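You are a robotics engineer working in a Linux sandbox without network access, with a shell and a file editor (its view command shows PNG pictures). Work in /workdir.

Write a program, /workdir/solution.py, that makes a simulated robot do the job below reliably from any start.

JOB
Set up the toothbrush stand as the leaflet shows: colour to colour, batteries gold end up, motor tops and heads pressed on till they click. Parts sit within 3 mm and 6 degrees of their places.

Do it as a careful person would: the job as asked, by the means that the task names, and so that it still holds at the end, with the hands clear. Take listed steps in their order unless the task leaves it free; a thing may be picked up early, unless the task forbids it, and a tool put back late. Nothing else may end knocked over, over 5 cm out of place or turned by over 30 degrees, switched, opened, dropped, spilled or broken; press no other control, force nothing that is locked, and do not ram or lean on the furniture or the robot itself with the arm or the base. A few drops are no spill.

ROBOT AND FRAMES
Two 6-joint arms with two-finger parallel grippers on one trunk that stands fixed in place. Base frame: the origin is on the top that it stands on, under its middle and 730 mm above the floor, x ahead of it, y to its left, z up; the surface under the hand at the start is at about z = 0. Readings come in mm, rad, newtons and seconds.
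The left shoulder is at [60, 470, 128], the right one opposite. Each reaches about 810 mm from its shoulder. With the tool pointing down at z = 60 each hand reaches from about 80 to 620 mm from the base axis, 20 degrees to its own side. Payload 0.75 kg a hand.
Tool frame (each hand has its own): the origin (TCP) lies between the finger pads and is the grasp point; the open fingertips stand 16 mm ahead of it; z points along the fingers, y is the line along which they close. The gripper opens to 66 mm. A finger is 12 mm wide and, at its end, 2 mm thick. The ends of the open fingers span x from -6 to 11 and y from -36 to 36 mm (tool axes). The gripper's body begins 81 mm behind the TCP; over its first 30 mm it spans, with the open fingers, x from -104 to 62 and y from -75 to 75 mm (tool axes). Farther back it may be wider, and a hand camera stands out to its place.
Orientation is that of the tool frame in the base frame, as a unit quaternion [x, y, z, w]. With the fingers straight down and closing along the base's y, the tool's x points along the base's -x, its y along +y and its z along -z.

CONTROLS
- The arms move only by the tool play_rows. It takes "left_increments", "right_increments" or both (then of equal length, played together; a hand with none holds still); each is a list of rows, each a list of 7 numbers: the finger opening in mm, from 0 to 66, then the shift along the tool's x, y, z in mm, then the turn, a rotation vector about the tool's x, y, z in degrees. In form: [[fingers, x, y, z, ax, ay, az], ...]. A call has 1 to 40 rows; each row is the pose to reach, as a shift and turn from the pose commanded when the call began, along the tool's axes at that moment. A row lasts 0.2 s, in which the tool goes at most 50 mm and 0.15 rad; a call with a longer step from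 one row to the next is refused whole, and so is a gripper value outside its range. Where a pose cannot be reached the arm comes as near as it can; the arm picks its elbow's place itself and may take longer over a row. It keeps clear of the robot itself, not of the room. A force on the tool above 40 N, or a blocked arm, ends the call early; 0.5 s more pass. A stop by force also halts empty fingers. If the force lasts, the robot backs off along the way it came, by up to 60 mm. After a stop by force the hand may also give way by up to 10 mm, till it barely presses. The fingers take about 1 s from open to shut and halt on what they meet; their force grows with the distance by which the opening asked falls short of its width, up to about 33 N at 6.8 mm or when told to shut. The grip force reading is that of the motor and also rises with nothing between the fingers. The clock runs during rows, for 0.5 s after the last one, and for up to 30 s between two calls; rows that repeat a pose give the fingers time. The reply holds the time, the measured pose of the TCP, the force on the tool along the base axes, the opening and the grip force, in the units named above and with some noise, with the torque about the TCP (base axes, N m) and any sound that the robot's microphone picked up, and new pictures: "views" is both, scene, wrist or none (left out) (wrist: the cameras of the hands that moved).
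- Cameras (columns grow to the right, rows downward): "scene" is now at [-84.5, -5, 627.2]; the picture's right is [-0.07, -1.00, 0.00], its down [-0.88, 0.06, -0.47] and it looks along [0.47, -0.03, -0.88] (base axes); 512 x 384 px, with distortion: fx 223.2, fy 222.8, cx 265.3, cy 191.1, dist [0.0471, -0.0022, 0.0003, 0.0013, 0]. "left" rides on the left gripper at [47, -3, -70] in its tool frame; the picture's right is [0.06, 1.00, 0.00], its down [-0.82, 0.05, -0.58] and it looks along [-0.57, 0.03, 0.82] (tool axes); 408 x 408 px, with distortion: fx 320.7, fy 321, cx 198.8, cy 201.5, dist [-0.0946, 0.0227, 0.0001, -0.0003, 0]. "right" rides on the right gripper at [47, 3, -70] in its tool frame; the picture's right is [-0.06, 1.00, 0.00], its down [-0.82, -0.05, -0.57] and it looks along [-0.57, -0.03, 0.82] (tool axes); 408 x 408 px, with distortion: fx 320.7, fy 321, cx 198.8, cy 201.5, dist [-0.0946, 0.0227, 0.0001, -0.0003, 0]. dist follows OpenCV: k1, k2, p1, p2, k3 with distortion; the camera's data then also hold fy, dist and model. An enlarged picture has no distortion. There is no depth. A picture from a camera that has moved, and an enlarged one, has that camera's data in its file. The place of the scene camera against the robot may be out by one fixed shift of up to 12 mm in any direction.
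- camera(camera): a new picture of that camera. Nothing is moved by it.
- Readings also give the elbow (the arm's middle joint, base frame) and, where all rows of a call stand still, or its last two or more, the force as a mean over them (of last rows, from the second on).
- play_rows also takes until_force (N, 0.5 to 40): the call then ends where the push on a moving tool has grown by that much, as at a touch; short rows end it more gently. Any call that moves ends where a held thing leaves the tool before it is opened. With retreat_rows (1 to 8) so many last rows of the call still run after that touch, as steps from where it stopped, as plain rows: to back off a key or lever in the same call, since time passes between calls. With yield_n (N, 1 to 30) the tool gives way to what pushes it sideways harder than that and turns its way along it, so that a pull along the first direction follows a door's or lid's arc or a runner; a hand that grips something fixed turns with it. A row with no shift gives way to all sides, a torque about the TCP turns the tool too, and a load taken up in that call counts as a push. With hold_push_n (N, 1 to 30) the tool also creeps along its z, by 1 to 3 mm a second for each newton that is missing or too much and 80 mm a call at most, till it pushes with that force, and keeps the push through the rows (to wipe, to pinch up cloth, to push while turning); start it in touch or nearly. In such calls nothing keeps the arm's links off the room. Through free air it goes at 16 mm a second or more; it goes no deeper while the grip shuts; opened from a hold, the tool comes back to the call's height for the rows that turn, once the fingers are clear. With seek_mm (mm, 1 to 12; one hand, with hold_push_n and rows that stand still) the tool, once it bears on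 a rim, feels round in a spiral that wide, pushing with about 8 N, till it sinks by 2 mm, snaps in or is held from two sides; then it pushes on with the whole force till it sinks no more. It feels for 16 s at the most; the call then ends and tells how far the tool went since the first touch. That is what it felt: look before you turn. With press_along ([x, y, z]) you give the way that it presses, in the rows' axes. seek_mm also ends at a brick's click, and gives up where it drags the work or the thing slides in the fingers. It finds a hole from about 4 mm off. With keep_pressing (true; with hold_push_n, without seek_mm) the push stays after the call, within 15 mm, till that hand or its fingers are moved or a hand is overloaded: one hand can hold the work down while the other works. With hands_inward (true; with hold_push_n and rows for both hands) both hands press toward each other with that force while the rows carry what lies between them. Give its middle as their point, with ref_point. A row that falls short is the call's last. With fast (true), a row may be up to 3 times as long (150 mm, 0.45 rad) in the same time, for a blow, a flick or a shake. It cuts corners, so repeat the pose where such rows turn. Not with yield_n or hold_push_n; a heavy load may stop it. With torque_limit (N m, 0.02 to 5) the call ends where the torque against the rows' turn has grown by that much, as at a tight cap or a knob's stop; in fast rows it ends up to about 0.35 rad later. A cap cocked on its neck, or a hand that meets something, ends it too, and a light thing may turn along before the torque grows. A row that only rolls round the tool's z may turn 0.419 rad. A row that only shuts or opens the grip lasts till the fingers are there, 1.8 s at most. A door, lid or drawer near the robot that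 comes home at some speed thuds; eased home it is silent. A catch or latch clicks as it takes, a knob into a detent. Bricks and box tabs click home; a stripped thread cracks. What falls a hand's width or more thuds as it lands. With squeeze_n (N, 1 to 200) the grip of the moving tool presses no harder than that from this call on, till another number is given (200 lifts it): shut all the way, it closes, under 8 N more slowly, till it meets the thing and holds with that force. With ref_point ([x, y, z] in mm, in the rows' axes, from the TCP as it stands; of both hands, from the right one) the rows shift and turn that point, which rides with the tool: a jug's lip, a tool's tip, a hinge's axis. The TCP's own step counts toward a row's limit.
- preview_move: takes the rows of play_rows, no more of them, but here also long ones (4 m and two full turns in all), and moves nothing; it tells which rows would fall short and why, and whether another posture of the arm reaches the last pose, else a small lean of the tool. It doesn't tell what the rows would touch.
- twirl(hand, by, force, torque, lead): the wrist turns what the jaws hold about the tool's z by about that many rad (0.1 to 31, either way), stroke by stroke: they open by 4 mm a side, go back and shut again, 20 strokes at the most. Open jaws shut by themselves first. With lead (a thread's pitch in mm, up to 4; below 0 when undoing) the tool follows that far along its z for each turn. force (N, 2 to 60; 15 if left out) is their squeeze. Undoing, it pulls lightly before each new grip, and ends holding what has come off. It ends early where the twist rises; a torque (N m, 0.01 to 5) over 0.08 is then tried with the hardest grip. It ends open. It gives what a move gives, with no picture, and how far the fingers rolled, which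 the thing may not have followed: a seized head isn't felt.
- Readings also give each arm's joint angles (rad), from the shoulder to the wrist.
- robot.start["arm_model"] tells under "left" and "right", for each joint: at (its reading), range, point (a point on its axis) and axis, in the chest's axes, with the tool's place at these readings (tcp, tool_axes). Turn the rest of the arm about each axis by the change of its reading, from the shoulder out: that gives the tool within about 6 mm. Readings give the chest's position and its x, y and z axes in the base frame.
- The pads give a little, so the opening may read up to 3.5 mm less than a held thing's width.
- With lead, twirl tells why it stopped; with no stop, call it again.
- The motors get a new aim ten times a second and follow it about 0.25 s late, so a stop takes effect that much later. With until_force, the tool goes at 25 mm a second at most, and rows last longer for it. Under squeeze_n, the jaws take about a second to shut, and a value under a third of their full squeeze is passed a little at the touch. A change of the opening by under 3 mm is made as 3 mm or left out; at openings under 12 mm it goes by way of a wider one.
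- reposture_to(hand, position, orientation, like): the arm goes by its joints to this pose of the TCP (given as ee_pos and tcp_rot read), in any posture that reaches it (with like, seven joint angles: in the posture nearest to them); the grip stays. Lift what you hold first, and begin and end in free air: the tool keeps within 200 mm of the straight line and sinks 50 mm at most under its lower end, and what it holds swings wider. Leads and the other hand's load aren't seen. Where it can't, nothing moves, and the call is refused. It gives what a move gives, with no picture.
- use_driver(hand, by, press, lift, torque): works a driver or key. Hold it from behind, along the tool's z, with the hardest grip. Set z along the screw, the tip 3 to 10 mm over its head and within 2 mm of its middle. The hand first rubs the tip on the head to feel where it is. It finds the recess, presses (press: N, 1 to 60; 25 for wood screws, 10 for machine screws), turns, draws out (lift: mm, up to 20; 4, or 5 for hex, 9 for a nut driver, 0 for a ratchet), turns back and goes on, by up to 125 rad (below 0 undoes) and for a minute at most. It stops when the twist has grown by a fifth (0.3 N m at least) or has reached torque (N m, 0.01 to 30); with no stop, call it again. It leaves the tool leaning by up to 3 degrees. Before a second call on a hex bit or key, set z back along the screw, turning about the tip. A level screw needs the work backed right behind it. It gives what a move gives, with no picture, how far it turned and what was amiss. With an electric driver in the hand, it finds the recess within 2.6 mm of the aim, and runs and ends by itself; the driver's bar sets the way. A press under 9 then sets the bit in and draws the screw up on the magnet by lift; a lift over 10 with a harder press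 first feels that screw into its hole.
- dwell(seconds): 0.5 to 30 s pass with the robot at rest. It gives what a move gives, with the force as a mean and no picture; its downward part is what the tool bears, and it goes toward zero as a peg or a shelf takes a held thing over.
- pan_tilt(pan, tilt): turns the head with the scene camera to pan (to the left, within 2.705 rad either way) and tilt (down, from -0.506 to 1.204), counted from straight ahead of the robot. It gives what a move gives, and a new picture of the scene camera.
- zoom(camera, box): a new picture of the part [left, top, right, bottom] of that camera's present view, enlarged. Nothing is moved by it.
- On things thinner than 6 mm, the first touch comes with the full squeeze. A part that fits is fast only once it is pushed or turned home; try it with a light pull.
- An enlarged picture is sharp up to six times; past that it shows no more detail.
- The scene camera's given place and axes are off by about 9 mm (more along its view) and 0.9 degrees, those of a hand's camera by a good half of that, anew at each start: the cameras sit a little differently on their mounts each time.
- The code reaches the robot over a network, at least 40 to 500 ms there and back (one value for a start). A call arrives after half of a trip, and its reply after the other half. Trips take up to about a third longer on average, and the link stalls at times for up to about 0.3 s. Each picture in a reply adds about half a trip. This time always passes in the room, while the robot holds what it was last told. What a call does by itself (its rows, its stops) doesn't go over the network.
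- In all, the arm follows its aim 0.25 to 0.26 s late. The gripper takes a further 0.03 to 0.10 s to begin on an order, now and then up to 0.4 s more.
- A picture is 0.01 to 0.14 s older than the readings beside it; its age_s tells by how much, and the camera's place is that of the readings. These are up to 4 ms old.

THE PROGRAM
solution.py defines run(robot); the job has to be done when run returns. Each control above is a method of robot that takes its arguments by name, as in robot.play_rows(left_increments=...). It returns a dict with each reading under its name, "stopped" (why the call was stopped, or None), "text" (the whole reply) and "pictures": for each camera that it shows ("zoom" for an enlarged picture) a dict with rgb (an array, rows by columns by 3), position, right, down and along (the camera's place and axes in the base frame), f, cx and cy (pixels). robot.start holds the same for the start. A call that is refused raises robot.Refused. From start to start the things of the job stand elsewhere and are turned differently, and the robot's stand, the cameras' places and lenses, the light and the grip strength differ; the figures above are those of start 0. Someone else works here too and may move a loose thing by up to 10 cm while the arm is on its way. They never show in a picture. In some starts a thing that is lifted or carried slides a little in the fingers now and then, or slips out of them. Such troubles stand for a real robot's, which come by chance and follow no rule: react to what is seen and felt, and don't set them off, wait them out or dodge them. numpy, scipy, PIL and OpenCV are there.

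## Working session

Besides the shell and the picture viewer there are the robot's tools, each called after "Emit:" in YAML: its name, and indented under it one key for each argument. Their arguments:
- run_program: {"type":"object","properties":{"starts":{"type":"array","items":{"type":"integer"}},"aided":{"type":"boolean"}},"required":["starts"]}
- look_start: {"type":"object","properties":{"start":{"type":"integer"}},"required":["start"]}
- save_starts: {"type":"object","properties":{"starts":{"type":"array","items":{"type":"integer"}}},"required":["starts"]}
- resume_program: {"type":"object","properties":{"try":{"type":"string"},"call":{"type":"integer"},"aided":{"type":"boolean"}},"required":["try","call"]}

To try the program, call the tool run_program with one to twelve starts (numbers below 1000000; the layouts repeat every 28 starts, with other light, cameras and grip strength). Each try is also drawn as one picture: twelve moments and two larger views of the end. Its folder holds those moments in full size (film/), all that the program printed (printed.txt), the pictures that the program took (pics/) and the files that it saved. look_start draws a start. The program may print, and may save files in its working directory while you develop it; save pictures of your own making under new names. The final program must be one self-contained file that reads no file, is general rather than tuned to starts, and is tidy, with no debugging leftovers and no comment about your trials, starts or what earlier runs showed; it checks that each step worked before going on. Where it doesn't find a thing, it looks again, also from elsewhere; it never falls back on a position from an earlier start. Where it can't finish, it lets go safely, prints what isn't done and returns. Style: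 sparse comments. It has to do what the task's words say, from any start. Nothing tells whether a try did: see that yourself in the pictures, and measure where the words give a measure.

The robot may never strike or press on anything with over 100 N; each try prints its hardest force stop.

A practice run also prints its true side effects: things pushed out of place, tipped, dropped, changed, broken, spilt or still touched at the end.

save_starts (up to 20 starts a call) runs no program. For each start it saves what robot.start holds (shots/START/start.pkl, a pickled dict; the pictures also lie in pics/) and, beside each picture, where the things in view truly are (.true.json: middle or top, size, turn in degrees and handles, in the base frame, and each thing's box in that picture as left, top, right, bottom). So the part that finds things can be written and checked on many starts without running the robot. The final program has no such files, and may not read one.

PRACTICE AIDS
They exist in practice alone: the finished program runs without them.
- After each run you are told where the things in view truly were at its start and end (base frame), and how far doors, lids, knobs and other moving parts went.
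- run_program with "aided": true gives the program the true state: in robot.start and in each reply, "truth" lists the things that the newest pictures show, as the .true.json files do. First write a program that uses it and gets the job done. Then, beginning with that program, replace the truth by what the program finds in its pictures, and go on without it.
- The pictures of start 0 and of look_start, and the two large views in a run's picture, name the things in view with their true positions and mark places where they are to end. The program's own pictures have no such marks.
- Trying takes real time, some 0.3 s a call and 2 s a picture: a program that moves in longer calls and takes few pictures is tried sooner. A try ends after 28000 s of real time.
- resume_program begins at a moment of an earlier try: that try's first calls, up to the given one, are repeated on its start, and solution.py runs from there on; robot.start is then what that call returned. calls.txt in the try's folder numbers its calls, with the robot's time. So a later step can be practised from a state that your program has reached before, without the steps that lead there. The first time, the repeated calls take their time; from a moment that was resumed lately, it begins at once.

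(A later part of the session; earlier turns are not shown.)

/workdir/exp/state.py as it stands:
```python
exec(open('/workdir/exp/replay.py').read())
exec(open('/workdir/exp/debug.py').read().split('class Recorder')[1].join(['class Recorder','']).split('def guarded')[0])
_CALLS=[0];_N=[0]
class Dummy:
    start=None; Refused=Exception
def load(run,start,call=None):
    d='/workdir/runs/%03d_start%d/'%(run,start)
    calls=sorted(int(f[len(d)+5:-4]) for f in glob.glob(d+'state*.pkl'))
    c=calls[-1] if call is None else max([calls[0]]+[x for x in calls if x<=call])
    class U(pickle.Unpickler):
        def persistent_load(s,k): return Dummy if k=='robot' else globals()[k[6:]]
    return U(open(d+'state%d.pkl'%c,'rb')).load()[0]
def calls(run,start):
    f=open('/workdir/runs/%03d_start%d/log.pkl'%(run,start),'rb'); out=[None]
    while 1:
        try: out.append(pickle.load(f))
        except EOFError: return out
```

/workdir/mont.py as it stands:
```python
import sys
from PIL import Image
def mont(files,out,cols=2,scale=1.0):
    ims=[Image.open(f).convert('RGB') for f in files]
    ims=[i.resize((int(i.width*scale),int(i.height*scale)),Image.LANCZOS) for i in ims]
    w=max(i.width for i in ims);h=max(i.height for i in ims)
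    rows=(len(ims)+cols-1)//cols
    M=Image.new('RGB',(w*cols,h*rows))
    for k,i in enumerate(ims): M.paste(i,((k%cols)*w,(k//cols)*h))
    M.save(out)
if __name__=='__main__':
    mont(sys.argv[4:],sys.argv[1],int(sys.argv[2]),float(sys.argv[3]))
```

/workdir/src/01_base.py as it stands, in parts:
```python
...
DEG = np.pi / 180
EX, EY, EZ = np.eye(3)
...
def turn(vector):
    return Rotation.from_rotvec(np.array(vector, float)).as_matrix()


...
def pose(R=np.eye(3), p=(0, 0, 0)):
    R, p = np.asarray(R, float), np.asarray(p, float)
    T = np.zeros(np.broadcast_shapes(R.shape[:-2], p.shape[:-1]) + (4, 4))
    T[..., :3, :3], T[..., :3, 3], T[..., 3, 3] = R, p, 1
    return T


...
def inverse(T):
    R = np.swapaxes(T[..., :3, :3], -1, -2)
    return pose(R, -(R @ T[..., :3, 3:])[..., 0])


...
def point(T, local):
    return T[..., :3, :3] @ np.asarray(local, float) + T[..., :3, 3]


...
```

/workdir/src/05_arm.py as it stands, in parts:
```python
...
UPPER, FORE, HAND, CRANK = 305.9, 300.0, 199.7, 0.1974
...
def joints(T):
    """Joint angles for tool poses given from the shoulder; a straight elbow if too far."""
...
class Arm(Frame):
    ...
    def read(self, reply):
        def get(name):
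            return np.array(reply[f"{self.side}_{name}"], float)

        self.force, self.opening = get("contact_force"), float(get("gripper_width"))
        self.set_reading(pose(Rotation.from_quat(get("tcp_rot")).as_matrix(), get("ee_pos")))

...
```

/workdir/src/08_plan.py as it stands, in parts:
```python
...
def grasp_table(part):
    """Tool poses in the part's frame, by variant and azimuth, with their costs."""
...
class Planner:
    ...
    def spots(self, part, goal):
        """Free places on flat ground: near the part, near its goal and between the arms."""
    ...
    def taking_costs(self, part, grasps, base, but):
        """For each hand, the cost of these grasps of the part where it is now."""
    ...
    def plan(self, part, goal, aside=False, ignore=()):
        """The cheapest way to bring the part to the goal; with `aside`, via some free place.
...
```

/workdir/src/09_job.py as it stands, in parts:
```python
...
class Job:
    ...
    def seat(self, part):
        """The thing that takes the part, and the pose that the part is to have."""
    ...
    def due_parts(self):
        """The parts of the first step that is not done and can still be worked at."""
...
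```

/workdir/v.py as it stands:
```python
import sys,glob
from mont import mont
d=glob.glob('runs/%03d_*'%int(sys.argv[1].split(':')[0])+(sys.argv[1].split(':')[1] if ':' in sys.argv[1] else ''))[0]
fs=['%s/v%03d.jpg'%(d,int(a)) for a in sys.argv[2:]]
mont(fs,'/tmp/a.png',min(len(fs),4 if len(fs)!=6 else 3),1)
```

```bash
cd /workdir && cat > /tmp/t6.py <<'E'
exec(open('/workdir/exp/state.py').read())
j=load(20,7,136); L=calls(20,7); h=j.hands[0]
for i in (137,139,141,142,143,150): print(L[i][2]['stopped'])
rows=np.array(L[137][1]['left_increments'])
for r in rows[10:]:
    T=h.aim@pose(turn(r[4:]*DEG),r[1:4]); q=joints(inverse(h.mount)@T)
    print(T[:3,3].round(),'reach %.0f'%np.linalg.norm(point(T,-EZ*HAND)-h.mount[:3,3]),(q/DEG).round())
# reach statistics
for r,s in [(19,i) for i in range(1,5)]+[(20,i) for i in range(5,13) if i!=7]:
    L=calls(r,s); out=[]
    for n,k,rep in L[1:]:
        if n=='play_rows':
            side='left' if 'left_increments' in k else 'right'
            q=rep[side+'_joint angles']; b=q[3]-CRANK
            out.append((np.sqrt(UPPER**2+FORE**2+2*UPPER*FORE*np.cos(b)),np.linalg.norm(rep[side+'_contact_force'])))
    out=np.array(out); print(s,'max reach %.0f'%out[:,0].max(),[('%d+'%a,int(((out[:,0]>a)&(out[:,0]<=a+15)).sum()),int(out[(out[:,0]>a)&(out[:,0]<=a+15),1].max(initial=0))) for a in (545,560,575,590)])
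E
python3 /tmp/t6.py
```

```text
stopped in row 18 (left hand): the force on the tool passed its limit at 40 N (the readings are from after the stop); the commanded pose is now the measured one
stopped in row 5 (left hand): the force on the tool passed its limit at 40 N (the readings are from after the stop); the commanded pose is now the measured one
stopped in row 5 (left hand): the force on the tool passed its limit at 40 N (the readings are from after the stop); the commanded pose is now the measured one
stopped (left hand): the force on the tool passed its limit at 40 N (the readings are from after the stop); the commanded pose is now the measured one
stopped in row 7 (left hand): the force on the tool passed its limit at 40 N (the readings are from after the stop); the commanded pose is now the measured one
None
[434. 144. 211.] reach 591 [-39.  38.  37.  -4. 112. -24.]
[445. 177. 217.] reach 591 [-35.  37.  37.  -5. 116. -24.]
[454. 210. 223.] reach 592 [-31.  37.  36.  -7. 120. -24.]
[460. 244. 230.] reach 592 [-27.  37.  36.  -8. 124. -25.]
[475. 275. 235.] reach 593 [-22.  37.  35.  -9. 124. -25.]
[488. 305. 239.] reach 593 [-17.  37.  35. -10. 124. -25.]
[473. 313. 213.] reach 583 [-17.  36.  43.  -9. 124. -24.]
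[476. 314. 171.] reach 574 [-17.  38.  49.  -8. 119. -22.]
[482. 312. 136.] reach 567 [-17.  39.  52.  -8. 114. -21.]
[487. 311. 102.] reach 562 [-17.  41.  55.  -8. 109. -21.]
[493. 310.  67.] reach 560 [-17.  44.  56.  -7. 105. -20.]
[495. 309.  57.] reach 559 [-17.  45.  57.  -7. 104. -20.]
[495. 309.  57.] reach 559 [-17.  45.  57.  -7. 104. -20.]
1 max reach 589 [('545+', 17, 17), ('560+', 11, 17), ('575+', 5, 18), ('590+', 0, 0)]
2 max reach 580 [('545+', 16, 16), ('560+', 13, 19), ('575+', 2, 19), ('590+', 0, 0)]
3 max reach 587 [('545+', 23, 16), ('560+', 21, 20), ('575+', 10, 21), ('590+', 0, 0)]
4 max reach 606 [('545+', 36, 16), ('560+', 8, 20), ('575+', 3, 19), ('590+', 0, 0)]
5 max reach 595 [('545+', 25, 17), ('560+', 10, 20), ('575+', 7, 22), ('590+', 4, 22)]
6 max reach 583 [('545+', 28, 18), ('560+', 16, 18), ('575+', 3, 19), ('590+', 0, 0)]
8 max reach 606 [('545+', 29, 17), ('560+', 16, 19), ('575+', 6, 20), ('590+', 3, 22)]
9 max reach 593 [('545+', 4, 16), ('560+', 21, 20), ('575+', 14, 23), ('590+', 2, 7)]
10 max reach 595 [('545+', 60, 19), ('560+', 15, 20), ('575+', 7, 23), ('590+', 1, 11)]
11 max reach 591 [('545+', 20, 16), ('560+', 14, 18), ('575+', 7, 22), ('590+', 1, 21)]
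12 max reach 583 [('545+', 34, 17), ('560+', 24, 18), ('575+', 4, 17), ('590+', 0, 0)]
```

```bash
cd /workdir && for d in runs/019_start4 runs/020_start{5,6,8,9,10,11}; do echo == $d; grep -B2 -A0 ' route ' $d/dbg.txt | grep -v '^--' | cut -c1-120 | awk '!s[$0]++' | head -12; done
```

```text
== runs/019_start4
405   v125 True d [ 0.   0.  -0.1 -0.4 -0.6  0. ] cam 0.1 n3
405 goes to 5 [130. 130.   0.] left 5.6
405 route 25 -37.296034887308394 [216.8  -7.5  63.5] [121.  130.3  55.9]
405 TROUBLE no free way for the left hand
407   v126 True d [ 0.1 -0.2 -0.   0.1 -0.1  0. ] cam 0.6 n5
407 route 25 -34.71820943443183 [217.2  -7.5 103.4] [121.2 130.2  56. ]
407 TROUBLE no free way for the left hand
409   v127 True d [-0.1  0.1 -0.1 -0.1 -0.1  0. ] cam 0.3 n5
409 route 25 -26.407074083747965 [217.9  -8.1 144.6] [121.1 130.2  56. ]
409 TROUBLE no free way for the left hand
411   v128 True d [-0.1  0.1 -0.  -0.3  0.   0. ] cam 0.6 n4
411 route 25 -13.671702924540114 [217.7  -7.4 194.7] [120.9 130.2  56. ]
== runs/020_start5
547 ===== green handle 750s
547 plan green handle cost 1.9 right tilt 50 at 56 room 8.2
547 route 25 -2.0268182084051602 [ 221.7 -134.1  225.4] [232.5 -48.5 122.1]
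561 ===== green handle 762s
561 plan green handle cost 1.9 left tilt 50 at 56 room 8.2
561 route 25 -2.1059212567370196 [247.5 470.3 269.1] [232.6 -48.  121.3]
575 ===== green handle 774s
575 plan green handle cost 1.9 left tilt 50 at 56 room 8.2
575 route 25 -2.0658284056808895 [249.2 470.3 270.7] [232.6 -48.  121.2]
589 ===== green handle 787s
589 plan green handle cost 1.9 left tilt 50 at 56 room 8.2
589 route 25 -1.9942766377441785 [249.4 469.7 270.8] [232.6 -48.  121.1]
== runs/020_start6
671 ===== blue handle 906s
671 plan blue handle cost 1.8 left tilt 50 at 56 room 8.1
671 route 25 -8.95308010098303 [202.3 162.9 107.3] [216.5  -9.1 117.8]
== runs/020_start8
135   v40 True d [ 0.9  0.   0.2 -0.7 -0.6  0. ] cam 0.0 n1
135 goes to 3 [130. 145.   0.] left 5.3
135 route 25 -20.02396837219304 [449.1 309.2  71.5] [120.  142.   78.7]
493 TROUBLE out of reach
496   v152 True d [-0.1  0.2 -0.2 -0.3  0.   0. ] cam 0.0 n1
496 route 25 -11.448594026609817 [137.1 219.6 145. ] [ 319.5 -159.1   64.3]
496 TROUBLE no free way for the right hand
498   v153 True d [-0.   0.1  0.   0.2  0.1 -0. ] cam 0.0 n1
498 route 25 -3.9423877779485714 [136.  221.5 194.3] [ 319.6 -159.1   64.3]
836 ===== blue handle 1046s
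836 plan blue handle cost 1.8 left tilt 50 at 56 room 8.2
837 route 25 -5.950973917593055 [248.3 467.9 269.4] [208.1  -7.  116.9]
== runs/020_start9
402   v132 True d [-4.2 -1.6  1.7 -5.1 12.8 -0. ] cam 0.0 n1
402 goes to 5 [160. 175.   0.] left 5.6
402 route 25 -55.19762290729123 [ 45.5 -90.8  59.5] [162.  170.   88.7]
402 TROUBLE no free way for the right hand
404   v133 True d [ 0.1  0.   0.1 -0.3  0.6 -0. ] cam 0.0 n1
404 route 25 -36.226872001132804 [ 45.2 -88.  105.8] [161.7 110.5  88.7]
404 TROUBLE no free way for the right hand
406   v134 True d [ 0.2  0.1  0.1 -0.   0.2  0. ] cam 2.5 n4
406 route 25 -43.168316061994844 [ 45.5 -87.3 153.7] [161.6 125.8  88.6]
406 TROUBLE no free way for the right hand
408   v135 True d [0.2 0.1 0.2 0.3 0.2 0. ] cam 1.2 n5
408 route 25 -44.71989509828476 [ 43.5 -86.  200.6] [161.7 126.1  88.4]
== runs/020_start10
783 ===== green handle 1061s
783 plan green handle cost 1.8 left tilt 50 at 56 room 8.3
783 route 25 -3.003174982029009 [248.5 472.7 268.3] [215.6 -41.7 116.7]
811    button green handle yaw -88.6 (-0.6) sigma 2.0 score 0.76 off 1
811   v265 True d [ 0.2  0.   0.5  0.1 -0.5 -0.6] cam 0.7 n8
811 route 25 -2.0600956521786458 [215.8 -42.7 114.2] [250. 470. 270.]
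946 ===== yellow handle 1276s
946 plan yellow handle cost 1.8 left tilt 50 at 56 room 8.3
947 route 25 -2.503048075527431 [248.1 473.9 269.2] [233.4  13.  121.1]
961 ===== yellow handle 1289s
961 plan yellow handle cost 1.8 left tilt 50 at 56 room 8.3
961 route 25 -2.314161211778327 [251.3 471.8 271.5] [233.4  12.8 121. ]
== runs/020_start11
193   v58 True d [-1.6 -1.4 -0.5  0.5 -2.2  0.1] cam 1.2 n7 GONE tube
193 ===== green handle 257s
193 route 25 -5.409432624113421 [123.1 123.4  90.6] [197.  139.1 132.1]
```

```bash
cd /workdir && sed -n '/^6[3-9][0-9] REVIEW/,$p' runs/020_start9/dbg.txt | grep -v ' end ' | cut -c1-330; grep REVIEW runs/020_start9/dbg.txt | head -1;  grep 'end stand' runs/020_start9/dbg.txt
```

```text
656 REVIEW [('tube', '0.2', '0.8'), ('red handle', '0.4', '0.9'), ('yellow handle', '-0.6', '0.7'), ('green handle', '-1.4', '0.8'), ('blue handle', '1.0', '0.8'), ('red head', '-1.4', '1.2'), ('yellow head', '0.9', '1.5'), ('green head', '5.8', '1.2'), ('blue head', '3.4', '1.4')]
656 ===== green handle 898s
656 plan green handle cost 2.0 left tilt 50 at 56 room 8.3
658    button green handle yaw -90.4 (-0.2) sigma 1.5 score 0.87 off 0
658   v222 True d [-0.1 -0.3  0.2 -0.2  0.1 -0.2] cam 0.4 n7
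658 plan green handle cost 1.9 left tilt 50 at 56 room 8.3
661    button green handle yaw -90.0 (0.2) sigma 1.3 score 0.85 off -1
661   v223 True d [ 0.2  0.2  0.  -0.  -0.   0.1] cam 0.3 n3
663    button green handle yaw -90.5 (-0.3) sigma 1.2 score 0.94 off 0
663   v224 True d [ 0.1  0.  -0.6  0.   0.1 -0. ] cam 0.6 n3
663 at grasp [ 1.1 -0.6  0.   0.   0.2  0.1]
664 closed 24.9 want 26.0 26.6
666   v225 True d [-0.8  0.1 -0.1 -0.7  0.   1.2] cam 0.3 n3
666  twisted 1.2953964411693424
668   v226 True d [-0.  -0.   0.1 -0.   0.  -0. ] cam 0.3 n3
668  twisted -0.1791010485381742
671    button green handle yaw -93.7 (-1.1) sigma 1.6 score 0.84 off 0
671    button blue handle yaw -86.3 (1.2) sigma 1.8 score 1.00 off 44
671   v227 True d [ 0.4 -0.6  0.9 -0.1 -0.2 -1. ] cam 1.0 n7
671 TWISTED green handle -1.128938383701575
671 ===== blue handle 919s
671 plan blue handle cost 1.8 left tilt 50 at 56 room 8.2
673    button blue handle yaw -88.8 (-1.5) sigma 1.5 score 0.97 off -18
673   v228 True d [-0.8  1.  -0.9  0.1  0.2 -0.5] cam 1.3 n5
673 plan blue handle cost 1.8 left tilt 50 at 56 room 8.2
675    button blue handle yaw -90.7 (-3.1) sigma 1.2 score 0.98 off -18
675   v229 True d [ 0.1 -0.3  0.1 -0.2  0.  -0.6] cam 0.3 n4
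677    button blue handle yaw -89.7 (-1.4) sigma 1.6 score 0.79 off -18
677   v230 True d [ 0.3  0.  -0.7 -0.1  0.1 -0.1] cam 0.8 n3
678 at grasp [-0.4  0.6 -0.2  0.   0.   0.1]
679 closed 23.9 want 26.0 27.4
681   v231 True d [-1.2 -0.5 -0.3  0.1 -0.2  1.3] cam 0.3 n3
681  twisted 1.2235990373740184
683   v232 True d [-0.1 -0.1  0.  -0.1  0.1  0.9] cam 0.1 n3
683  twisted 0.786482274937156
686    button blue handle yaw -91.5 (-1.9) sigma 1.4 score 0.96 off -16
686    button green handle yaw -92.7 (0.7) sigma 2.4 score 0.82 off -51
686   v233 True d [ 0.3  0.6  0.4  0.3 -0.4 -1.5] cam 0.3 n5
686 TWISTED blue handle -0.8345313710347327
687 ===== stand 939s
687 time 939
522 REVIEW [('tube', '-3.6', '0.9'), ('red handle', '-0.0', '1.5'), ('yellow handle', '-1.5', '1.1'), ('green handle', '-1.2', '1.5'), ('blue handle', '1.2', '1.5')]
687 end stand loose [322.1 184.1  22.4] tilt 0.1 yaw -88.8
```

```bash
cd /workdir && cat > s.sh <<'E'
#!/bin/bash
# s.sh RUN START FROM TO [width]
awk -v a=$3 -v b=$4 '$1>=a && $1<=b' runs/$(printf %03d $1)_start$2/dbg.txt | grep -v ' button ' | sed 's/  */ /g; s/\[ /[/g; s/-0\. /0 /g; s/0\. /0 /g' | cut -c1-${5:-130}
E
chmod +x s.sh; ./s.sh 20 11 255 420; ./s.sh 20 11 855 900
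```

```text
255 v76 True d [-0.4 -0.2 0.6 0 0.1 -0.2] cam 0.8 n4
255 plan red handle cost 0.7 left tilt 0 at 65 room 20.0
257 v77 True d [0.1 0.2 0.1 0 0 -0.2] cam 0.2 n3
259 v78 True d [0.1 0.1 0.1 0 0 -0.1] cam 0.2 n2
259 at grasp [-0.6 1. 0.4 -0.5 -0.2 0 ]
260 closed 25.0 want 26.0 33.4
262 v79 True d [-0.7 0.1 0 -0.1 -0.1 -0.7] cam 0.5 n4
262 goes to 0 [286.9 163.5 16.9] left 0.0
264 v80 True d [-0.1 0 0.1 -0.1 0.1 0.2] cam 1.5 n5
266 v81 True d [0 0 0 0 0 0.1] cam 0.1 n3
266 hover [-0.3 -0.2 34.7 0.1 0.1 -0.2]
267 entered [0.6 -0.2 18.8 -0.1 -0.1 -0.1] [0.6 -1.2 2.8]
268 down [0.3 -0.7 -1.1 -0.3 -0.2 0.1] [-0.3 -1.4 5.5]
271 v82 True d [0.9 0.2 0.3 0.1 0.5 -0.3] cam 1.1 n6
271 SET red handle [0.5 -0.6 0.5 -0.2] False
271 ===== blue handle 352s
273 v83 True d [1.3 2.1 1.4 0.1 0.3 0.2] cam 3.1 n13 GONE tube battery
275 v84 True d [1.9 0.6 -0.9 0.1 -0.4 -7.4] cam 1.9 n4
275 plan blue handle cost 1.1 left tilt 0 at 65 room 20.0
278 GLANCE battery 85
278 TROUBLE the battery has been moved
292 LOST battery
292 survey 86 missing []
292 ===== blue handle 378s
292 plan blue handle cost 1.2 left tilt 0 at 65 room 20.0
296 v87 True d [-0.9 0.8 1.2 0.2 0.3 -0.1] cam 1.2 n6 GONE battery
296 plan blue handle cost 1.1 left tilt 0 at 65 room 20.0
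298 v88 True d [-0.2 -0.2 0.2 0 0 0 ] cam 0.4 n3
300 v89 True d [0.1 0.1 -0.1 0 0 0 ] cam 0.1 n3
300 at grasp [-1.2 0.5 0.5 0 -0.4 0.2]
301 closed 24.6 want 26.0 32.8
303 v90 True d [-0.2 -0.2 0.4 -0.1 -0.3 0 ] cam 0.2 n4
303 goes to 0 [288. 1.1 16.5] left 0.2
306 v91 True d [-0.1 0 -0.3 -0.1 0.1 0 ] cam 2.1 n4
308 v92 True d [0 0.1 -0.2 0 0 0.4] cam 0.6 n3
308 hover [0.5 -0.7 36.4 -0.2 -0.3 0.6]
309 entered [0 -0.2 20.5 -0.4 0.1 -0.1] [-0.3 -1.2 2.3]
310 down [-0.4 0 0.8 -0.5 0 -0.2] [2.6 -1.4 2.9]
313 v93 True d [-0.3 -0.3 -1.1 0.7 -0.5 0 ] cam 0.5 n5 GONE tube
313 SET blue handle [0.6 0.1 0.4 -0.1] False
313 ===== battery 406s
313 plan battery cost 3.2 left tilt 0 at 43 room 20.0
317 v94 True d [-0.8 0.2 3.4 -0.1 0.1 -0.5] cam 3.2 n2
317 plan battery cost 3.2 left tilt 0 at 43 room 20.0
319 v95 True d [0.1 0.1 0.2 -0.1 0 -0.1] cam 0.2 n2
321 v96 True d [0.1 0 0.2 0 0 -0.1] cam 0.3 n2
322 at grasp [0 0.4 -1.1 0.2 -0.2 0 ]
323 closed 12.8 want 14.0 22.0
325 v97 True d [-0.5 -0.1 -0.4 0.1 0.7 0 ] cam 0.5 n2
325 goes to 0 [287.4 163.1 58. ] left 0.0
327 v98 True d [0 -0.1 -0.5 0.1 -0.1 0 ] cam 3.4 n7 GONE tube
329 v99 True d [-0.1 -0.1 -0.2 0.1 0 0 ] cam 0.5 n6
329 hover [-0.3 0.8 42. 0.2 0.2 -0.1]
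330 entered [-0.2 -0.8 28.2 -0.2 -0.1 0.2] [0.6 -0.3 3. ]
331 down [-0.4 0.1 1. -0.1 -0.1 -0.2] [-1.1 0.1 2.5]
334 v100 True d [0.4 0 -1. 0.7 0.3 0 ] cam 0.2 n7
334 SET battery [0.4 -0.1 0.6 0 ] False
334 ===== battery 428s
334 plan battery cost 3.2 left tilt 0 at 42 room 20.0
338 v101 True d [-0.4 0.9 0.4 0.2 0.1 -0.1] cam 0.5 n2
338 plan battery cost 3.2 left tilt 0 at 42 room 20.0
340 v102 True d [0 0.2 1.1 0.2 0.1 0 ] cam 1.0 n2
342 v103 True d [0.5 -0.3 0.3 0 0 -0.1] cam 0.6 n2
343 at grasp [-1.2 -0.1 -0.2 0 0 0 ]
344 closed 12.8 want 14.0 23.0
346 v104 True d [-0.2 0 -0.2 0 0 0 ] cam 0.2 n2
346 goes to 0 [287.2 109.9 58. ] left 0.0
348 v105 True d [0 0 -0.2 -0.1 -0.1 0 ] cam 2.0 n8
350 v106 True d [0 -0.1 0.1 -0.1 -0.1 0 ] cam 0.4 n7
350 hover [-0.7 -0.1 42.1 -0.1 0.1 0.3]
351 entered [-0.1 -0.5 28.4 0.2 0.3 0.1] [0 -2.6 3. ]
352 down [0 0.7 1.9 0.2 0.1 0 ] [-0.2 -1.2 2.7]
355 v107 True d [-0.2 -0.3 -1.5 -0.4 -0.5 0 ] cam 0.4 n8
355 SET battery [0.1 0.6 0.6 0 ] False
355 ===== battery 449s
357 v108 True d [2.2 -1.5 -1.9 -0.4 -0.1 -0.2] cam 2.3 n1
357 TROUBLE no grasp for the battery
371 survey 109 missing []
371 ===== battery 464s
373 v110 True d [-0.1 0.9 1.5 0 -0.3 0.1] cam 1.7 n12
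373 TROUBLE no grasp for the battery
387 survey 111 missing []
387 ===== battery 482s
389 v112 True d [1.9 -1.7 -0.9 -0.3 0 -0.2] cam 2.2 n1
389 TROUBLE no grasp for the battery
403 survey 113 missing []
403 ===== battery 496s
405 v114 True d [-0.5 1.4 1.4 0 -0.2 0.1] cam 1.9 n12
405 TROUBLE no grasp for the battery
419 survey 115 missing []
419 ===== battery 518s
855 v204 True d [-0.4 0.4 0.4 0.4 -0.2 -0.7] cam 0.8 n3
855 twisted -0.6497897508190307
858 v205 True d [-0.2 0 -0.1 -0.3 -0.5 -0.4] cam 0.4 n5
858 TWISTED red handle -1.0032016539513031
858 ===== yellow head 1001s
858 plan yellow head cost 4.5 right tilt -29 at 13 room 7.0
862 GLANCE battery 206
862 TROUBLE the battery has been moved
876 survey 207 missing []
876 ===== yellow head 1017s
876 plan yellow head cost 4.5 right tilt -29 at 13 room 7.0
880 v208 True d [2.2 4.8 2.2 0.3 0.3 -0.1] cam 5.4 n6
880 plan yellow head cost 4.4 right tilt -29 at 13 room 6.9
882 v209 True d [-0.7 1. -0.4 -5.4 -0.3 -9.4] cam 1.0 n6
886 v210 None d [0.1 0.6 1.4 0.2 -0.1 0 ] cam 1.3 n1
886 searched False 211
887 at grasp [0.3 0.8 -0.9 0.1 -0.2 -0.3]
888 closed 11.8 want 11.6 33.4
890 v212 True d [-0.1 -3.4 -0.7 3.4 0.2 8.8] cam 3.0 n4
890 goes to 0 [286.3 109.7 137.3] left 1.2
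892 v213 True d [0 -0.1 -0.1 -0.1 0.1 0.1] cam 5.4 n5
894 v214 True d [0 0.1 0 -0.5 0 0 ] cam 0.4 n5
894 hover [0.7 1.9 17.9 -0.9 0.5 -0.2]
896 v215 True d [0 0.1 0 -0.3 0 0 ] cam 0.4 n5
896 hover [0.2 1.2 18.9 -0.5 0.1 0 ]
898 v216 True d [0 0 0 -0.2 0 0 ] cam 0.5 n6
898 hover [0.3 1.7 19. -0.5 -0.1 0 ]
900 v217 True d [0 0.1 0 -0.1 0 0 ] cam 0.2 n6
900 hover [-1.4 1.2 19.1 -0.3 0.2 0 ]
```

```bash
cd /workdir && python3 - <<'E'
import cv2,numpy as np
d='runs/020_start11/'
a=cv2.imread(d+'v086.jpg'); print(a.shape)
a=a[200:700,150:1150]
b=np.hstack([cv2.imread(d+'v%03d.jpg'%i) for i in (83,108,110)])
a=cv2.resize(a,(1224,612))
cv2.imwrite('/tmp/a.png',np.vstack([a,b]))
E
./s.sh 20 11 140 200
```

```text
(1080, 1952, 3)
141 v43 True d [0 0 0 0.1 0 0.1] cam 0.2 n2
141 hover [-1.3 -1.3 21.8 0.1 0 -0.1]
143 v44 True d [0 0 0 0 0 -0.] cam 0.1 n2
143 hover [0 0.4 21.5 0.1 0.2 0 ]
144 entered [-0.9 0.2 5.2 0 0.1 0 ] [4.8 -5.5 1.2]
145 down [-0.3 -0.5 -0.3 -0.4 -0.1 0.1] [-0.4 0.9 4.2]
148 v45 True d [0 1.3 -1.8 1.2 1.1 0.4] cam 0.3 n3
148 SET tube [0.8 -2.9 1. 0.3] False
148 ===== green handle 199s
148 plan green handle cost 0.4 left tilt 0 at 65 room 20.0
151 GLANCE battery 46
151 TROUBLE the battery has been moved
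165 LOST battery
165 survey 47 missing []
165 ===== green handle 220s
165 plan green handle cost 0.4 left tilt 0 at 65 room 20.0
169 v48 None d [-0.6 0.9 -0.9 0.3 0.1 0 ] cam 1.0 n4
169 searched True 49
169 plan green handle cost 8.2 left tilt -75 at 69 room 7.7
171 v50 True d [-6.7 -4.3 -0.3 1.9 -4.9 0.1] cam 1.4 n3
171 plan green handle cost 11.6 left tilt -75 at 42 room 3.6
173 v51 True d [-0.2 0.4 0.1 -0.2 0.2 -0.1] cam 1.9 n4
175 v52 True d [0.5 0.1 0.6 -0.3 0.3 0 ] cam 1.6 n2
178 v53 True d [0.3 0.5 0 0.1 0 -0.1] cam 0.8 n2
180 at grasp [-1.1 0.6 0.2 -0.3 0.2 -0.1]
181 closed 25.0 want 26.0 33.0
183 v54 True d [0.2 -0.1 0.4 -2.8 -0.8 0 ] cam 2.6 n3
183 goes to 2 [160 130 0.] left 5.5
185 v55 True d [0 0.1 0 -0.1 -0.1 0 ] cam 2.5 n7 GONE tube
187 v56 True d [0 0 0.1 -0.2 0.1 0 ] cam 2.3 n5
187 hover [-2. -0.3 8.1 0.2 0.1 0.2]
189 v57 True d [0 0 0 -0.1 0.1 0 ] cam 0.5 n5
189 hover [-1.5 -0.1 7.9 0.1 0.1 0 ]
190 entered [-1.3 0.1 3. -0.2 0.9 0 ] [1.3 6.3 9.1]
193 v58 True d [-1.6 -1.4 -0.5 0.5 -2.2 0.1] cam 1.2 n7 GONE tube
193 ===== green handle 257s
193 route 25 -5.409432624113421 [123.1 123.4 90.6] [197. 139.1 132.1]
193 TROUBLE no free way for the left hand
```

View /tmp/a.png

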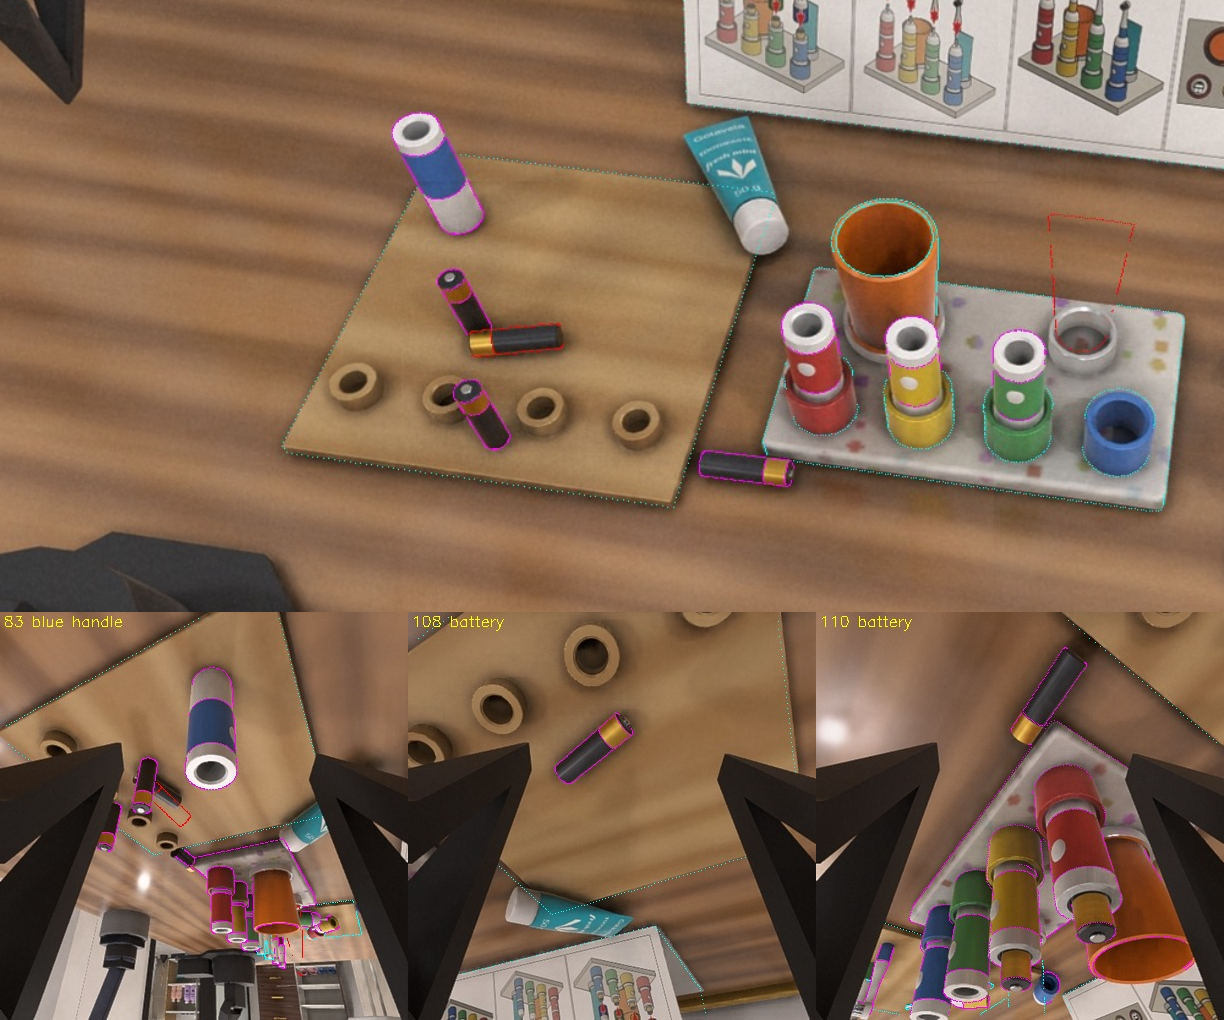

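```bash
cd /workdir && ./s.sh 20 11 70 140 110; python3 v.py 20:11 33 34 38 39 41 44 45 46; cat > /tmp/t7.py <<'E'
exec(open('/workdir/exp/state.py').read())
j=load(20,11,371); sc=j.scene; j.due_parts()
for p in sc.parts:
    if p.kind=='battery' and p.state=='loose':
        g,b=grasp_table(p); take=j.planner.taking_costs(p,g,b,[p])
        tilt=np.arctan2(g[:,0,2,0],-g[:,0,2,2])/DEG; h=point(g[:,0],(3.5,0,12))[:,2]
        print(p.colour,p.pose()[:3,3],p.pose()[:3,2],'take',[(int(round(tilt[v])),int(h[v]),round(take[:,v].min(),1)) for v in range(len(g)) if np.isfinite(take[:,v].min())])
        print(j.planner.plan(p,j.seat(p)[1])[0], j.planner.spots(p,j.seat(p)[1]))
E
python3 /tmp/t7.py
```

```text
70 v20 True d [-0.4 -0.5 -0.9 0.4 -0.6 -0.3] cam 0.2 n2
70 hover [1.2 -0.6 16.8 1. -0.8 -0.3]
71 entered [-1.6 1.4 15.2 -0.2 0.2 -0.3] [5.1 9.6 4.5]
74 v21 True d [-0.1 -0.3 -0.2 0.3 0 0 ] cam 0.1 n2
74 hover [0.7 -0.4 20.6 0.4 -0.2 -0.2]
75 entered [-1.7 2.2 14. 0 0 -0.3] [1.7 2.4 8.6]
78 v22 True d [0 0 0 0 0 -0.] cam 0.2 n2
78 hover [-0.7 -1.6 22.4 0 -0.1 -0.1]
79 entered [-2.1 1.2 14.7 -0.3 0.1 0.1] [3.2 3.6 11.1]
82 v23 True d [0.4 -0.4 0.7 1. 0.4 -6.5] cam 0.3 n2
82 hover [0.5 -1.3 25.9 0.6 0.4 -6.6]
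84 v24 None d [0 0 0 0 0 0.] cam 0.4 n1
84 hover [3. -1.4 22.1 -0.1 0.1 0.3]
86 v25 True d [-0.6 -0.2 -0.4 0.1 -0.7 -8.7] cam 0.1 n2
86 hover [1.7 -1.3 21.6 0.2 -0.8 -8.5]
88 v26 True d [-0.1 -0.3 -0.4 0.1 -0.3 -0.4] cam 0.2 n3
88 hover [-0.7 -2. 25.8 -0.3 -0.4 -0.9]
90 v27 True d [0.1 -0.4 -0.6 0.4 0.1 4.1] cam 0.5 n4
90 hover [2.7 -1.4 21.1 0.3 -0.4 4.5]
92 v28 True d [0.1 -0.3 -0.4 0.1 0.3 0.9] cam 0.5 n3
92 hover [0.8 -2. 19.2 0.5 0.2 1. ]
93 entered [0 -1.5 16.2 -0.6 0.1 0.1] [5.6 9.6 5.1]
96 v29 True d [0.1 0.5 0.3 -0.8 0.1 -2.6] cam 0.3 n3
96 hover [1.2 -2.4 22.9 -0.9 0 -2.6]
98 v30 True d [-0.4 -0.2 -0.1 0.3 -0.6 -1.6] cam 0.2 n3
98 hover [1. -1.1 23.6 0.2 -0.6 -1.5]
100 v31 True d [0.3 0 0.3 0.1 0.3 -0.7] cam 0.4 n3
100 hover [1.4 0 20.4 0.3 -0.3 -0.7]
101 entered [-2.5 1.7 13.5 0.1 0 -0.2] [-0.1 0.4 7.7]
102 TROUBLE the tube does not go in
104 v32 True d [0.3 0.1 0 -0.1 0.4 0.2] cam 0.6 n4 GONE blue handle
106 v33 True d [-0.1 0 0.1 0 -0.1 0.2] cam 1.2 n2
108 v34 True d [-0.1 -0.1 -0.2 0.1 -0.1 -0.1] cam 0.0 n1
108 hover [1.2 -0.1 6.4 0.3 -0.3 -0.1]
109 entered [-1. -0.7 1.9 -0.4 0 -0.1] [-0.6 2.7 7. ]
112 v35 None d [0.2 -1.1 -0.3 0 0 0.1] cam 5.9 n2
112 searched True 36
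125 survey 37 missing []
125 ===== tube 176s
125 plan tube cost 1.0 left tilt 0 at 61 room 20.0
129 v38 True d [-2.6 -1.1 9.3 -0.1 -0.2 -0.1] cam 1.6 n5
129 plan tube cost 1.0 left tilt 0 at 61 room 20.0
131 v39 True d [-0.2 0.1 0.8 0 0.1 0.2] cam 1.6 n3
134 v40 True d [0 0.4 0.3 0 -0.1 0 ] cam 0.4 n3
134 at grasp [0.8 0.1 0.3 0 0.1 0.1]
135 closed 34.9 want 38.7 18.6
137 v41 True d [-0.1 0.3 0.3 0.9 0.2 0.2] cam 1.8 n2
137 goes to 0 [350.1 30.4 16.1] left 0.0
139 v42 True d [0 0 -0.1 0.1 0.3 0 ] cam 1.2 n4
green [311.6  325.22  10.22] [-0.27  0.96  0.01] take []
inf [array([340., 325.,   8.]), array([370., 280.,   8.]), array([160.,  55.,   0.]), array([160.,  -5.,   0.]), array([160., 115.,   0.]), array([ 160., -125.,    0.])]
green [249.02 223.78   1.33] [ 0.02 -1.    0.02] take []
inf [array([175., 235.,   0.]), array([160., 145.,   0.]), array([160.,  55.,   0.]), array([160.,  -5.,   0.]), array([130., 100.,   0.]), array([ 160., -125.,    0.])]
```

View /tmp/a.png

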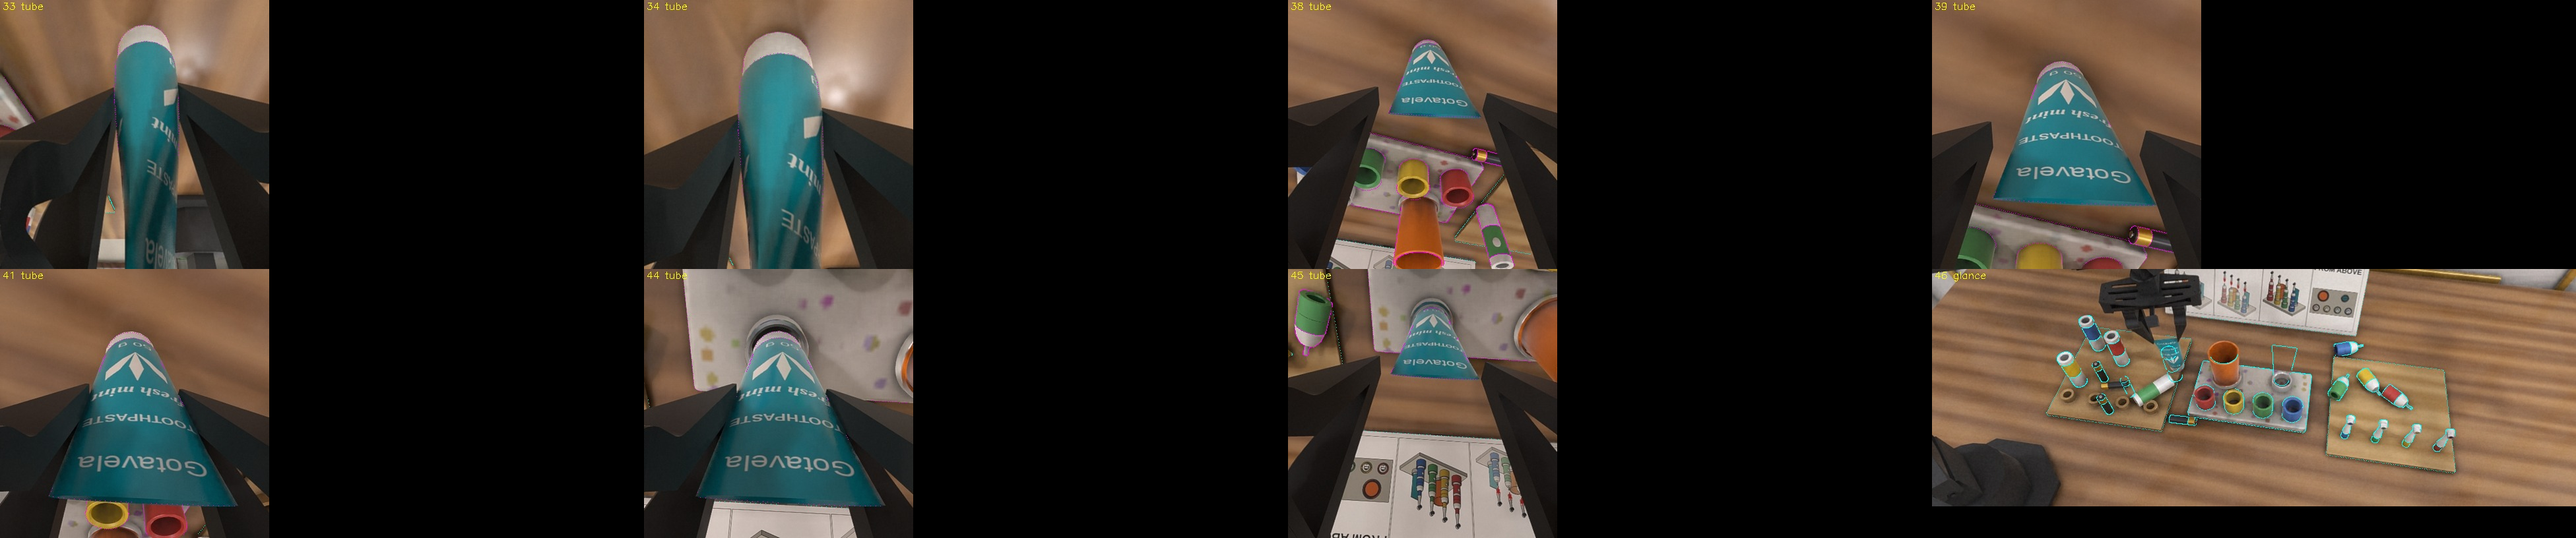

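```bash
cd /workdir && ./s.sh 19 3 134 144 100; echo; ./s.sh 20 10 138 232 100; echo; ./s.sh 20 8 488 494 100;  ./s.sh 20 8 600 660 100; python3 - <<'E'
exec(open('/workdir/exp/state.py').read())
for s,i in ((8,493),(10,229)):
    L=calls(20,s); r=L[i][2]; print([l for l in r['text'].split('\n') if 'reach' in l or 'joint' in l])
E
```

```text
135 v43 True d [-0.4 0.6 -0.1 0.9 0.6 0 ] cam 0.6 n4
135 hover [-2.6 0.7 33.6 1.2 0.3 0 ]
137 v44 True d [0.6 -0.5 0 -0.8 -0.9 0 ] cam 0.5 n4
137 hover [0.1 -2.1 32.1 -0.6 -0.9 -0.1]
139 v45 True d [0 0.3 0 0.4 -0.1 0 ] cam 0.8 n4
139 hover [0.1 -1.1 38.1 -0.1 -0.4 -0.2]
140 entered [0.9 -1.1 24.2 -0.3 -0.4 -0.2] [1. -4.8 7.2]
141 down [2.8 -0.6 2.1 -0.5 -0.2 0.3] [0.6 -2.4 4.3]
144 v46 True d [-3.9 4. 0.3 7.2 0.6 -1. ] cam 1.2 n5
144 SET blue handle [5.4 1. 6.5 -0.8] False
144 TROUBLE the blue handle is not home

138 v43 True d [-0.2 0.2 0.2 0 0 0 ] cam 0.3 n3
138 at grasp [-0.4 -0.2 -0.6 -0.2 -0.1 -0.1]
139 closed 24.7 want 26.0 30.0
141 v44 True d [-0.1 -0.1 0 -0.2 0.1 0.5] cam 0.7 n3
141 goes to 0 [242.4 14. 16.9] left 0.1
143 v45 True d [-0.1 0 0 0 0.1 -0.1] cam 1.6 n5
145 v46 True d [0 0 -0.2 0.1 0 0 ] cam 0.5 n4
145 hover [-1.2 -0.3 32.5 0.3 0.1 0.1]
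146 entered [0.7 0.4 20.2 0 -0.1 0.1] [1.7 -4.4 2. ]
147 down [0.7 -0.3 1.7 -0.1 -0.2 0.2] [1.9 -1.3 2.8]
150 v47 True d [-7.7 1.7 3.9 6.1 13.2 0 ] cam 0.1 n5
150 SET yellow handle [12.4 5.9 14.8 0.9] False
150 TROUBLE the yellow handle is not home
164 survey 48 missing []
164 ===== yellow handle 237s
166 v49 None d [0 1.8 0.5 0.1 -0.1 -0.1] cam 1.6 n9
166 searched False 50
168 v51 None d [-1.4 -2.3 1.4 -0.2 0.1 0 ] cam 2.5 n2
168 searched False 52
171 v53 None d [0.5 -0.7 0.6 -0.3 -0.2 0.2] cam 0.9 n7
171 searched False 54
173 v55 True d [5.1 -4.2 -2.1 -5.3 -7.3 0.4] cam 0.5 n11
173 plan yellow handle cost 0.7 left tilt 0 at 65 room 13.2
177 v56 True d [-3.6 -1.4 1.7 -3.4 6.1 -0.4] cam 0.9 n4
177 plan yellow handle cost 0.6 left tilt 0 at 65 room 14.2
179 v57 True d [2.2 1.6 0 2.8 -3.8 0.3] cam 0.7 n4
179 plan yellow handle cost 0.6 left tilt 0 at 65 room 13.3
182 v58 True d [-2.4 -1.4 1.3 -2.5 3.8 0.2] cam 0.4 n4
185 v59 True d [0 1. 0.1 1.5 -0.7 0.2] cam 1.0 n4
186 at grasp [-0.4 0.3 -1.3 0.2 -0.2 0.3]
187 closed 24.8 want 26.0 30.6
189 v60 True d [-0.4 -1.2 0.2 -1.6 1.9 8.9] cam 0.8 n4
189 goes to 0 [241.4 13.2 16.5] left 0.0
191 v61 True d [7.7 -1. 0.9 0.6 -12.8 -11.1] cam 0.6 n3
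193 v62 True d [0 0 -0.5 0 0 -0.2] cam 0.7 n4
195 v63 True d [0 0.1 -0.2 0.1 0 -0.2] cam 0.3 n4
195 hover [0.5 -0.1 33.1 0 -0.1 -0.1]
196 entered [0.6 -0.3 21.3 0 0 -0.1] [-0.3 -1.7 3.5]
197 down [-0.2 0 -1.2 -0.1 0.1 -0.2] [1. -0.2 6.9]
200 v64 True d [-0.1 -0.4 0.5 0.2 -0.1 0 ] cam 0.5 n4
200 SET yellow handle [0.4 -1. 0.3 -0.3] False
200 ===== blue handle 291s
200 plan blue handle cost 2.9 left tilt -15 at 65 room 20.0
204 v65 True d [1.1 -1.7 -0.1 -0.2 -0.2 -0.2] cam 1.0 n4
204 plan blue handle cost 2.8 left tilt -15 at 65 room 20.0
206 v66 True d [-0.3 -0.4 0.2 0 0 0 ] cam 0.4 n4
210 v67 True d [0 0.1 0.1 0.1 0 0 ] cam 0.2 n4
210 at grasp [0 0.1 1.3 -0.1 0 0.3]
211 closed 24.4 want 26.0 30.0
213 v68 True d [-0.1 -0.2 0 -0.2 0.4 -0.2] cam 0.6 n3
213 goes to 0 [243.5 -95.4 16.6] left 1.4
215 v69 True d [0 0.1 -0.1 0.1 0.1 -0.1] cam 0.4 n6
217 v70 True d [0 0 0 0 0 -0.1] cam 0.2 n6
217 hover [-0.3 2.1 30.4 0.4 0.2 -0.4]
219 v71 True d [0 0 0 0 0 -0.1] cam 0.5 n6
219 hover [-0.5 0.4 30.7 0.1 0 0 ]
220 entered [0 1. 17.6 0.1 0.2 0 ] [2.7 -11.3 3. ]
221 down [-0.2 -0.2 1.4 -0.2 0.1 0.2] [0 -2. 4.6]
224 v72 True d [-0.2 -0.2 -1.9 -0.4 -0.2 -1. ] cam 0.5 n7
224 SET blue handle [0.2 1.9 0.3 -0.9] False
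224 ===== red handle 320s
224 plan red handle cost 7.6 left tilt 50 at 70 room 7.2
228 v73 True d [0.8 1.3 -4.6 0.4 0.3 0.2] cam 4.2 n7
228 plan red handle cost 7.5 left tilt 50 at 68 room 4.7
229 TROUBLE out of reach

488 v150 True d [-0.3 0.4 0 0.1 -0.1 0.1] cam 0.5 n1
489 at grasp [0.8 -0.3 -1.1 0.2 0.1 0.4]
490 closed 24.7 want 26.0 27.6
492 v151 True d [-0.1 -0.2 -1.1 -0.3 -0.6 0 ] cam 1.6 n2
492 goes to 3 [130 235. 0.] left 5.6
493 TROUBLE out of reach
600 v183 None d [0.5 0.3 -0.6 0.1 -0.2 0.2] cam 0.9 n3
602 v184 None d [-1.1 -0.3 0.2 -0.1 0.3 0.1] cam 1.0 n8
605 v185 None d [2.2 0.1 -0.5 0.3 -0.1 -0.3] cam 1.9 n10
608 v186 True d [-0.4 0.1 -1.1 0 0.8 -4.4] cam 2.2 n8
610 v187 True d [1.7 -0.8 1.2 -0.2 -0.3 0.8] cam 1.4 n6
612 v188 True d [-0.2 0.2 0.5 0.2 -0.1 1.1] cam 0.6 n9
612 REVIEW [('tube', '38.3', '1.3'), ('red handle', '0.3', '1.5'), ('yellow handle', '-1.7', '1.2'),
612 ===== tube 799s
612 plan tube cost 0.5 left tilt 15 at 84 room 20.0
614 v189 None d [0.1 0.7 -0.4 0.3 -0.1 0.1] cam 0.6 n4
614 plan tube cost 0.5 left tilt 15 at 84 room 20.0
616 v190 None d [-0.1 0.3 1. 0 -0.1 0 ] cam 1.1 n2
616 TROUBLE the tube cannot be made out
630 survey 191 missing []
630 ===== tube 816s
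630 plan tube cost 0.8 right tilt -29 at 85 room 8.9
632 v192 True d [0.5 -2. -0.2 0.3 0.3 -1. ] cam 1.8 n4
632 plan tube cost 0.8 right tilt -29 at 85 room 8.3
634 v193 None d [0.1 0.2 0 0 0 0 ] cam 0.1 n1
637 v194 None d [-0.1 0 -0.3 0 0 0 ] cam 0.2 n1
637 at grasp [-0.7 -0.1 -0.1 -0.1 0 0.3]
638 closed 12.0 want 42.3 16.1
639 TROUBLE missed the tube
653 survey 195 missing []
653 ===== tube 834s
653 plan tube cost 0.9 left tilt 0 at 36 room 15.3
655 v196 False d [0 0.8 0 0.2 -0.3 0 ] cam 0.7 n1 GONE tube
655 TROUBLE the tube has gone
['left_joint angles: [-0.024, -0.559, 0.0, 1.948, 0.065, 1.735, 0.042]', 'right_joint angles: [1.651, 0.866, 0.0, 0.951, -1.094, 0.707, 1.22]', "right hand out of reach, approached as far as the arm can: row 38 (row 38: the arm would meet the robot's body; short by 18.0 mm and 0.105 rad)", "right joints allow a turn about the tool's z of: [1.745, -4.189]"]
['left_joint angles: [-0.654, -0.087, 0.0, 2.583, 0.681, 1.168, -2.587]', "left hand out of reach, approached as far as the arm can: row 4 (row 4: the arm would meet the robot's body; short by 9.0 mm and 0.0 rad)", 'right_joint angles: [-0.021, -0.572, 0.0, 1.963, 0.019, 1.798, 0.014]', "left joints allow a turn about the tool's z of: [0.175, -2.967]"]
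```

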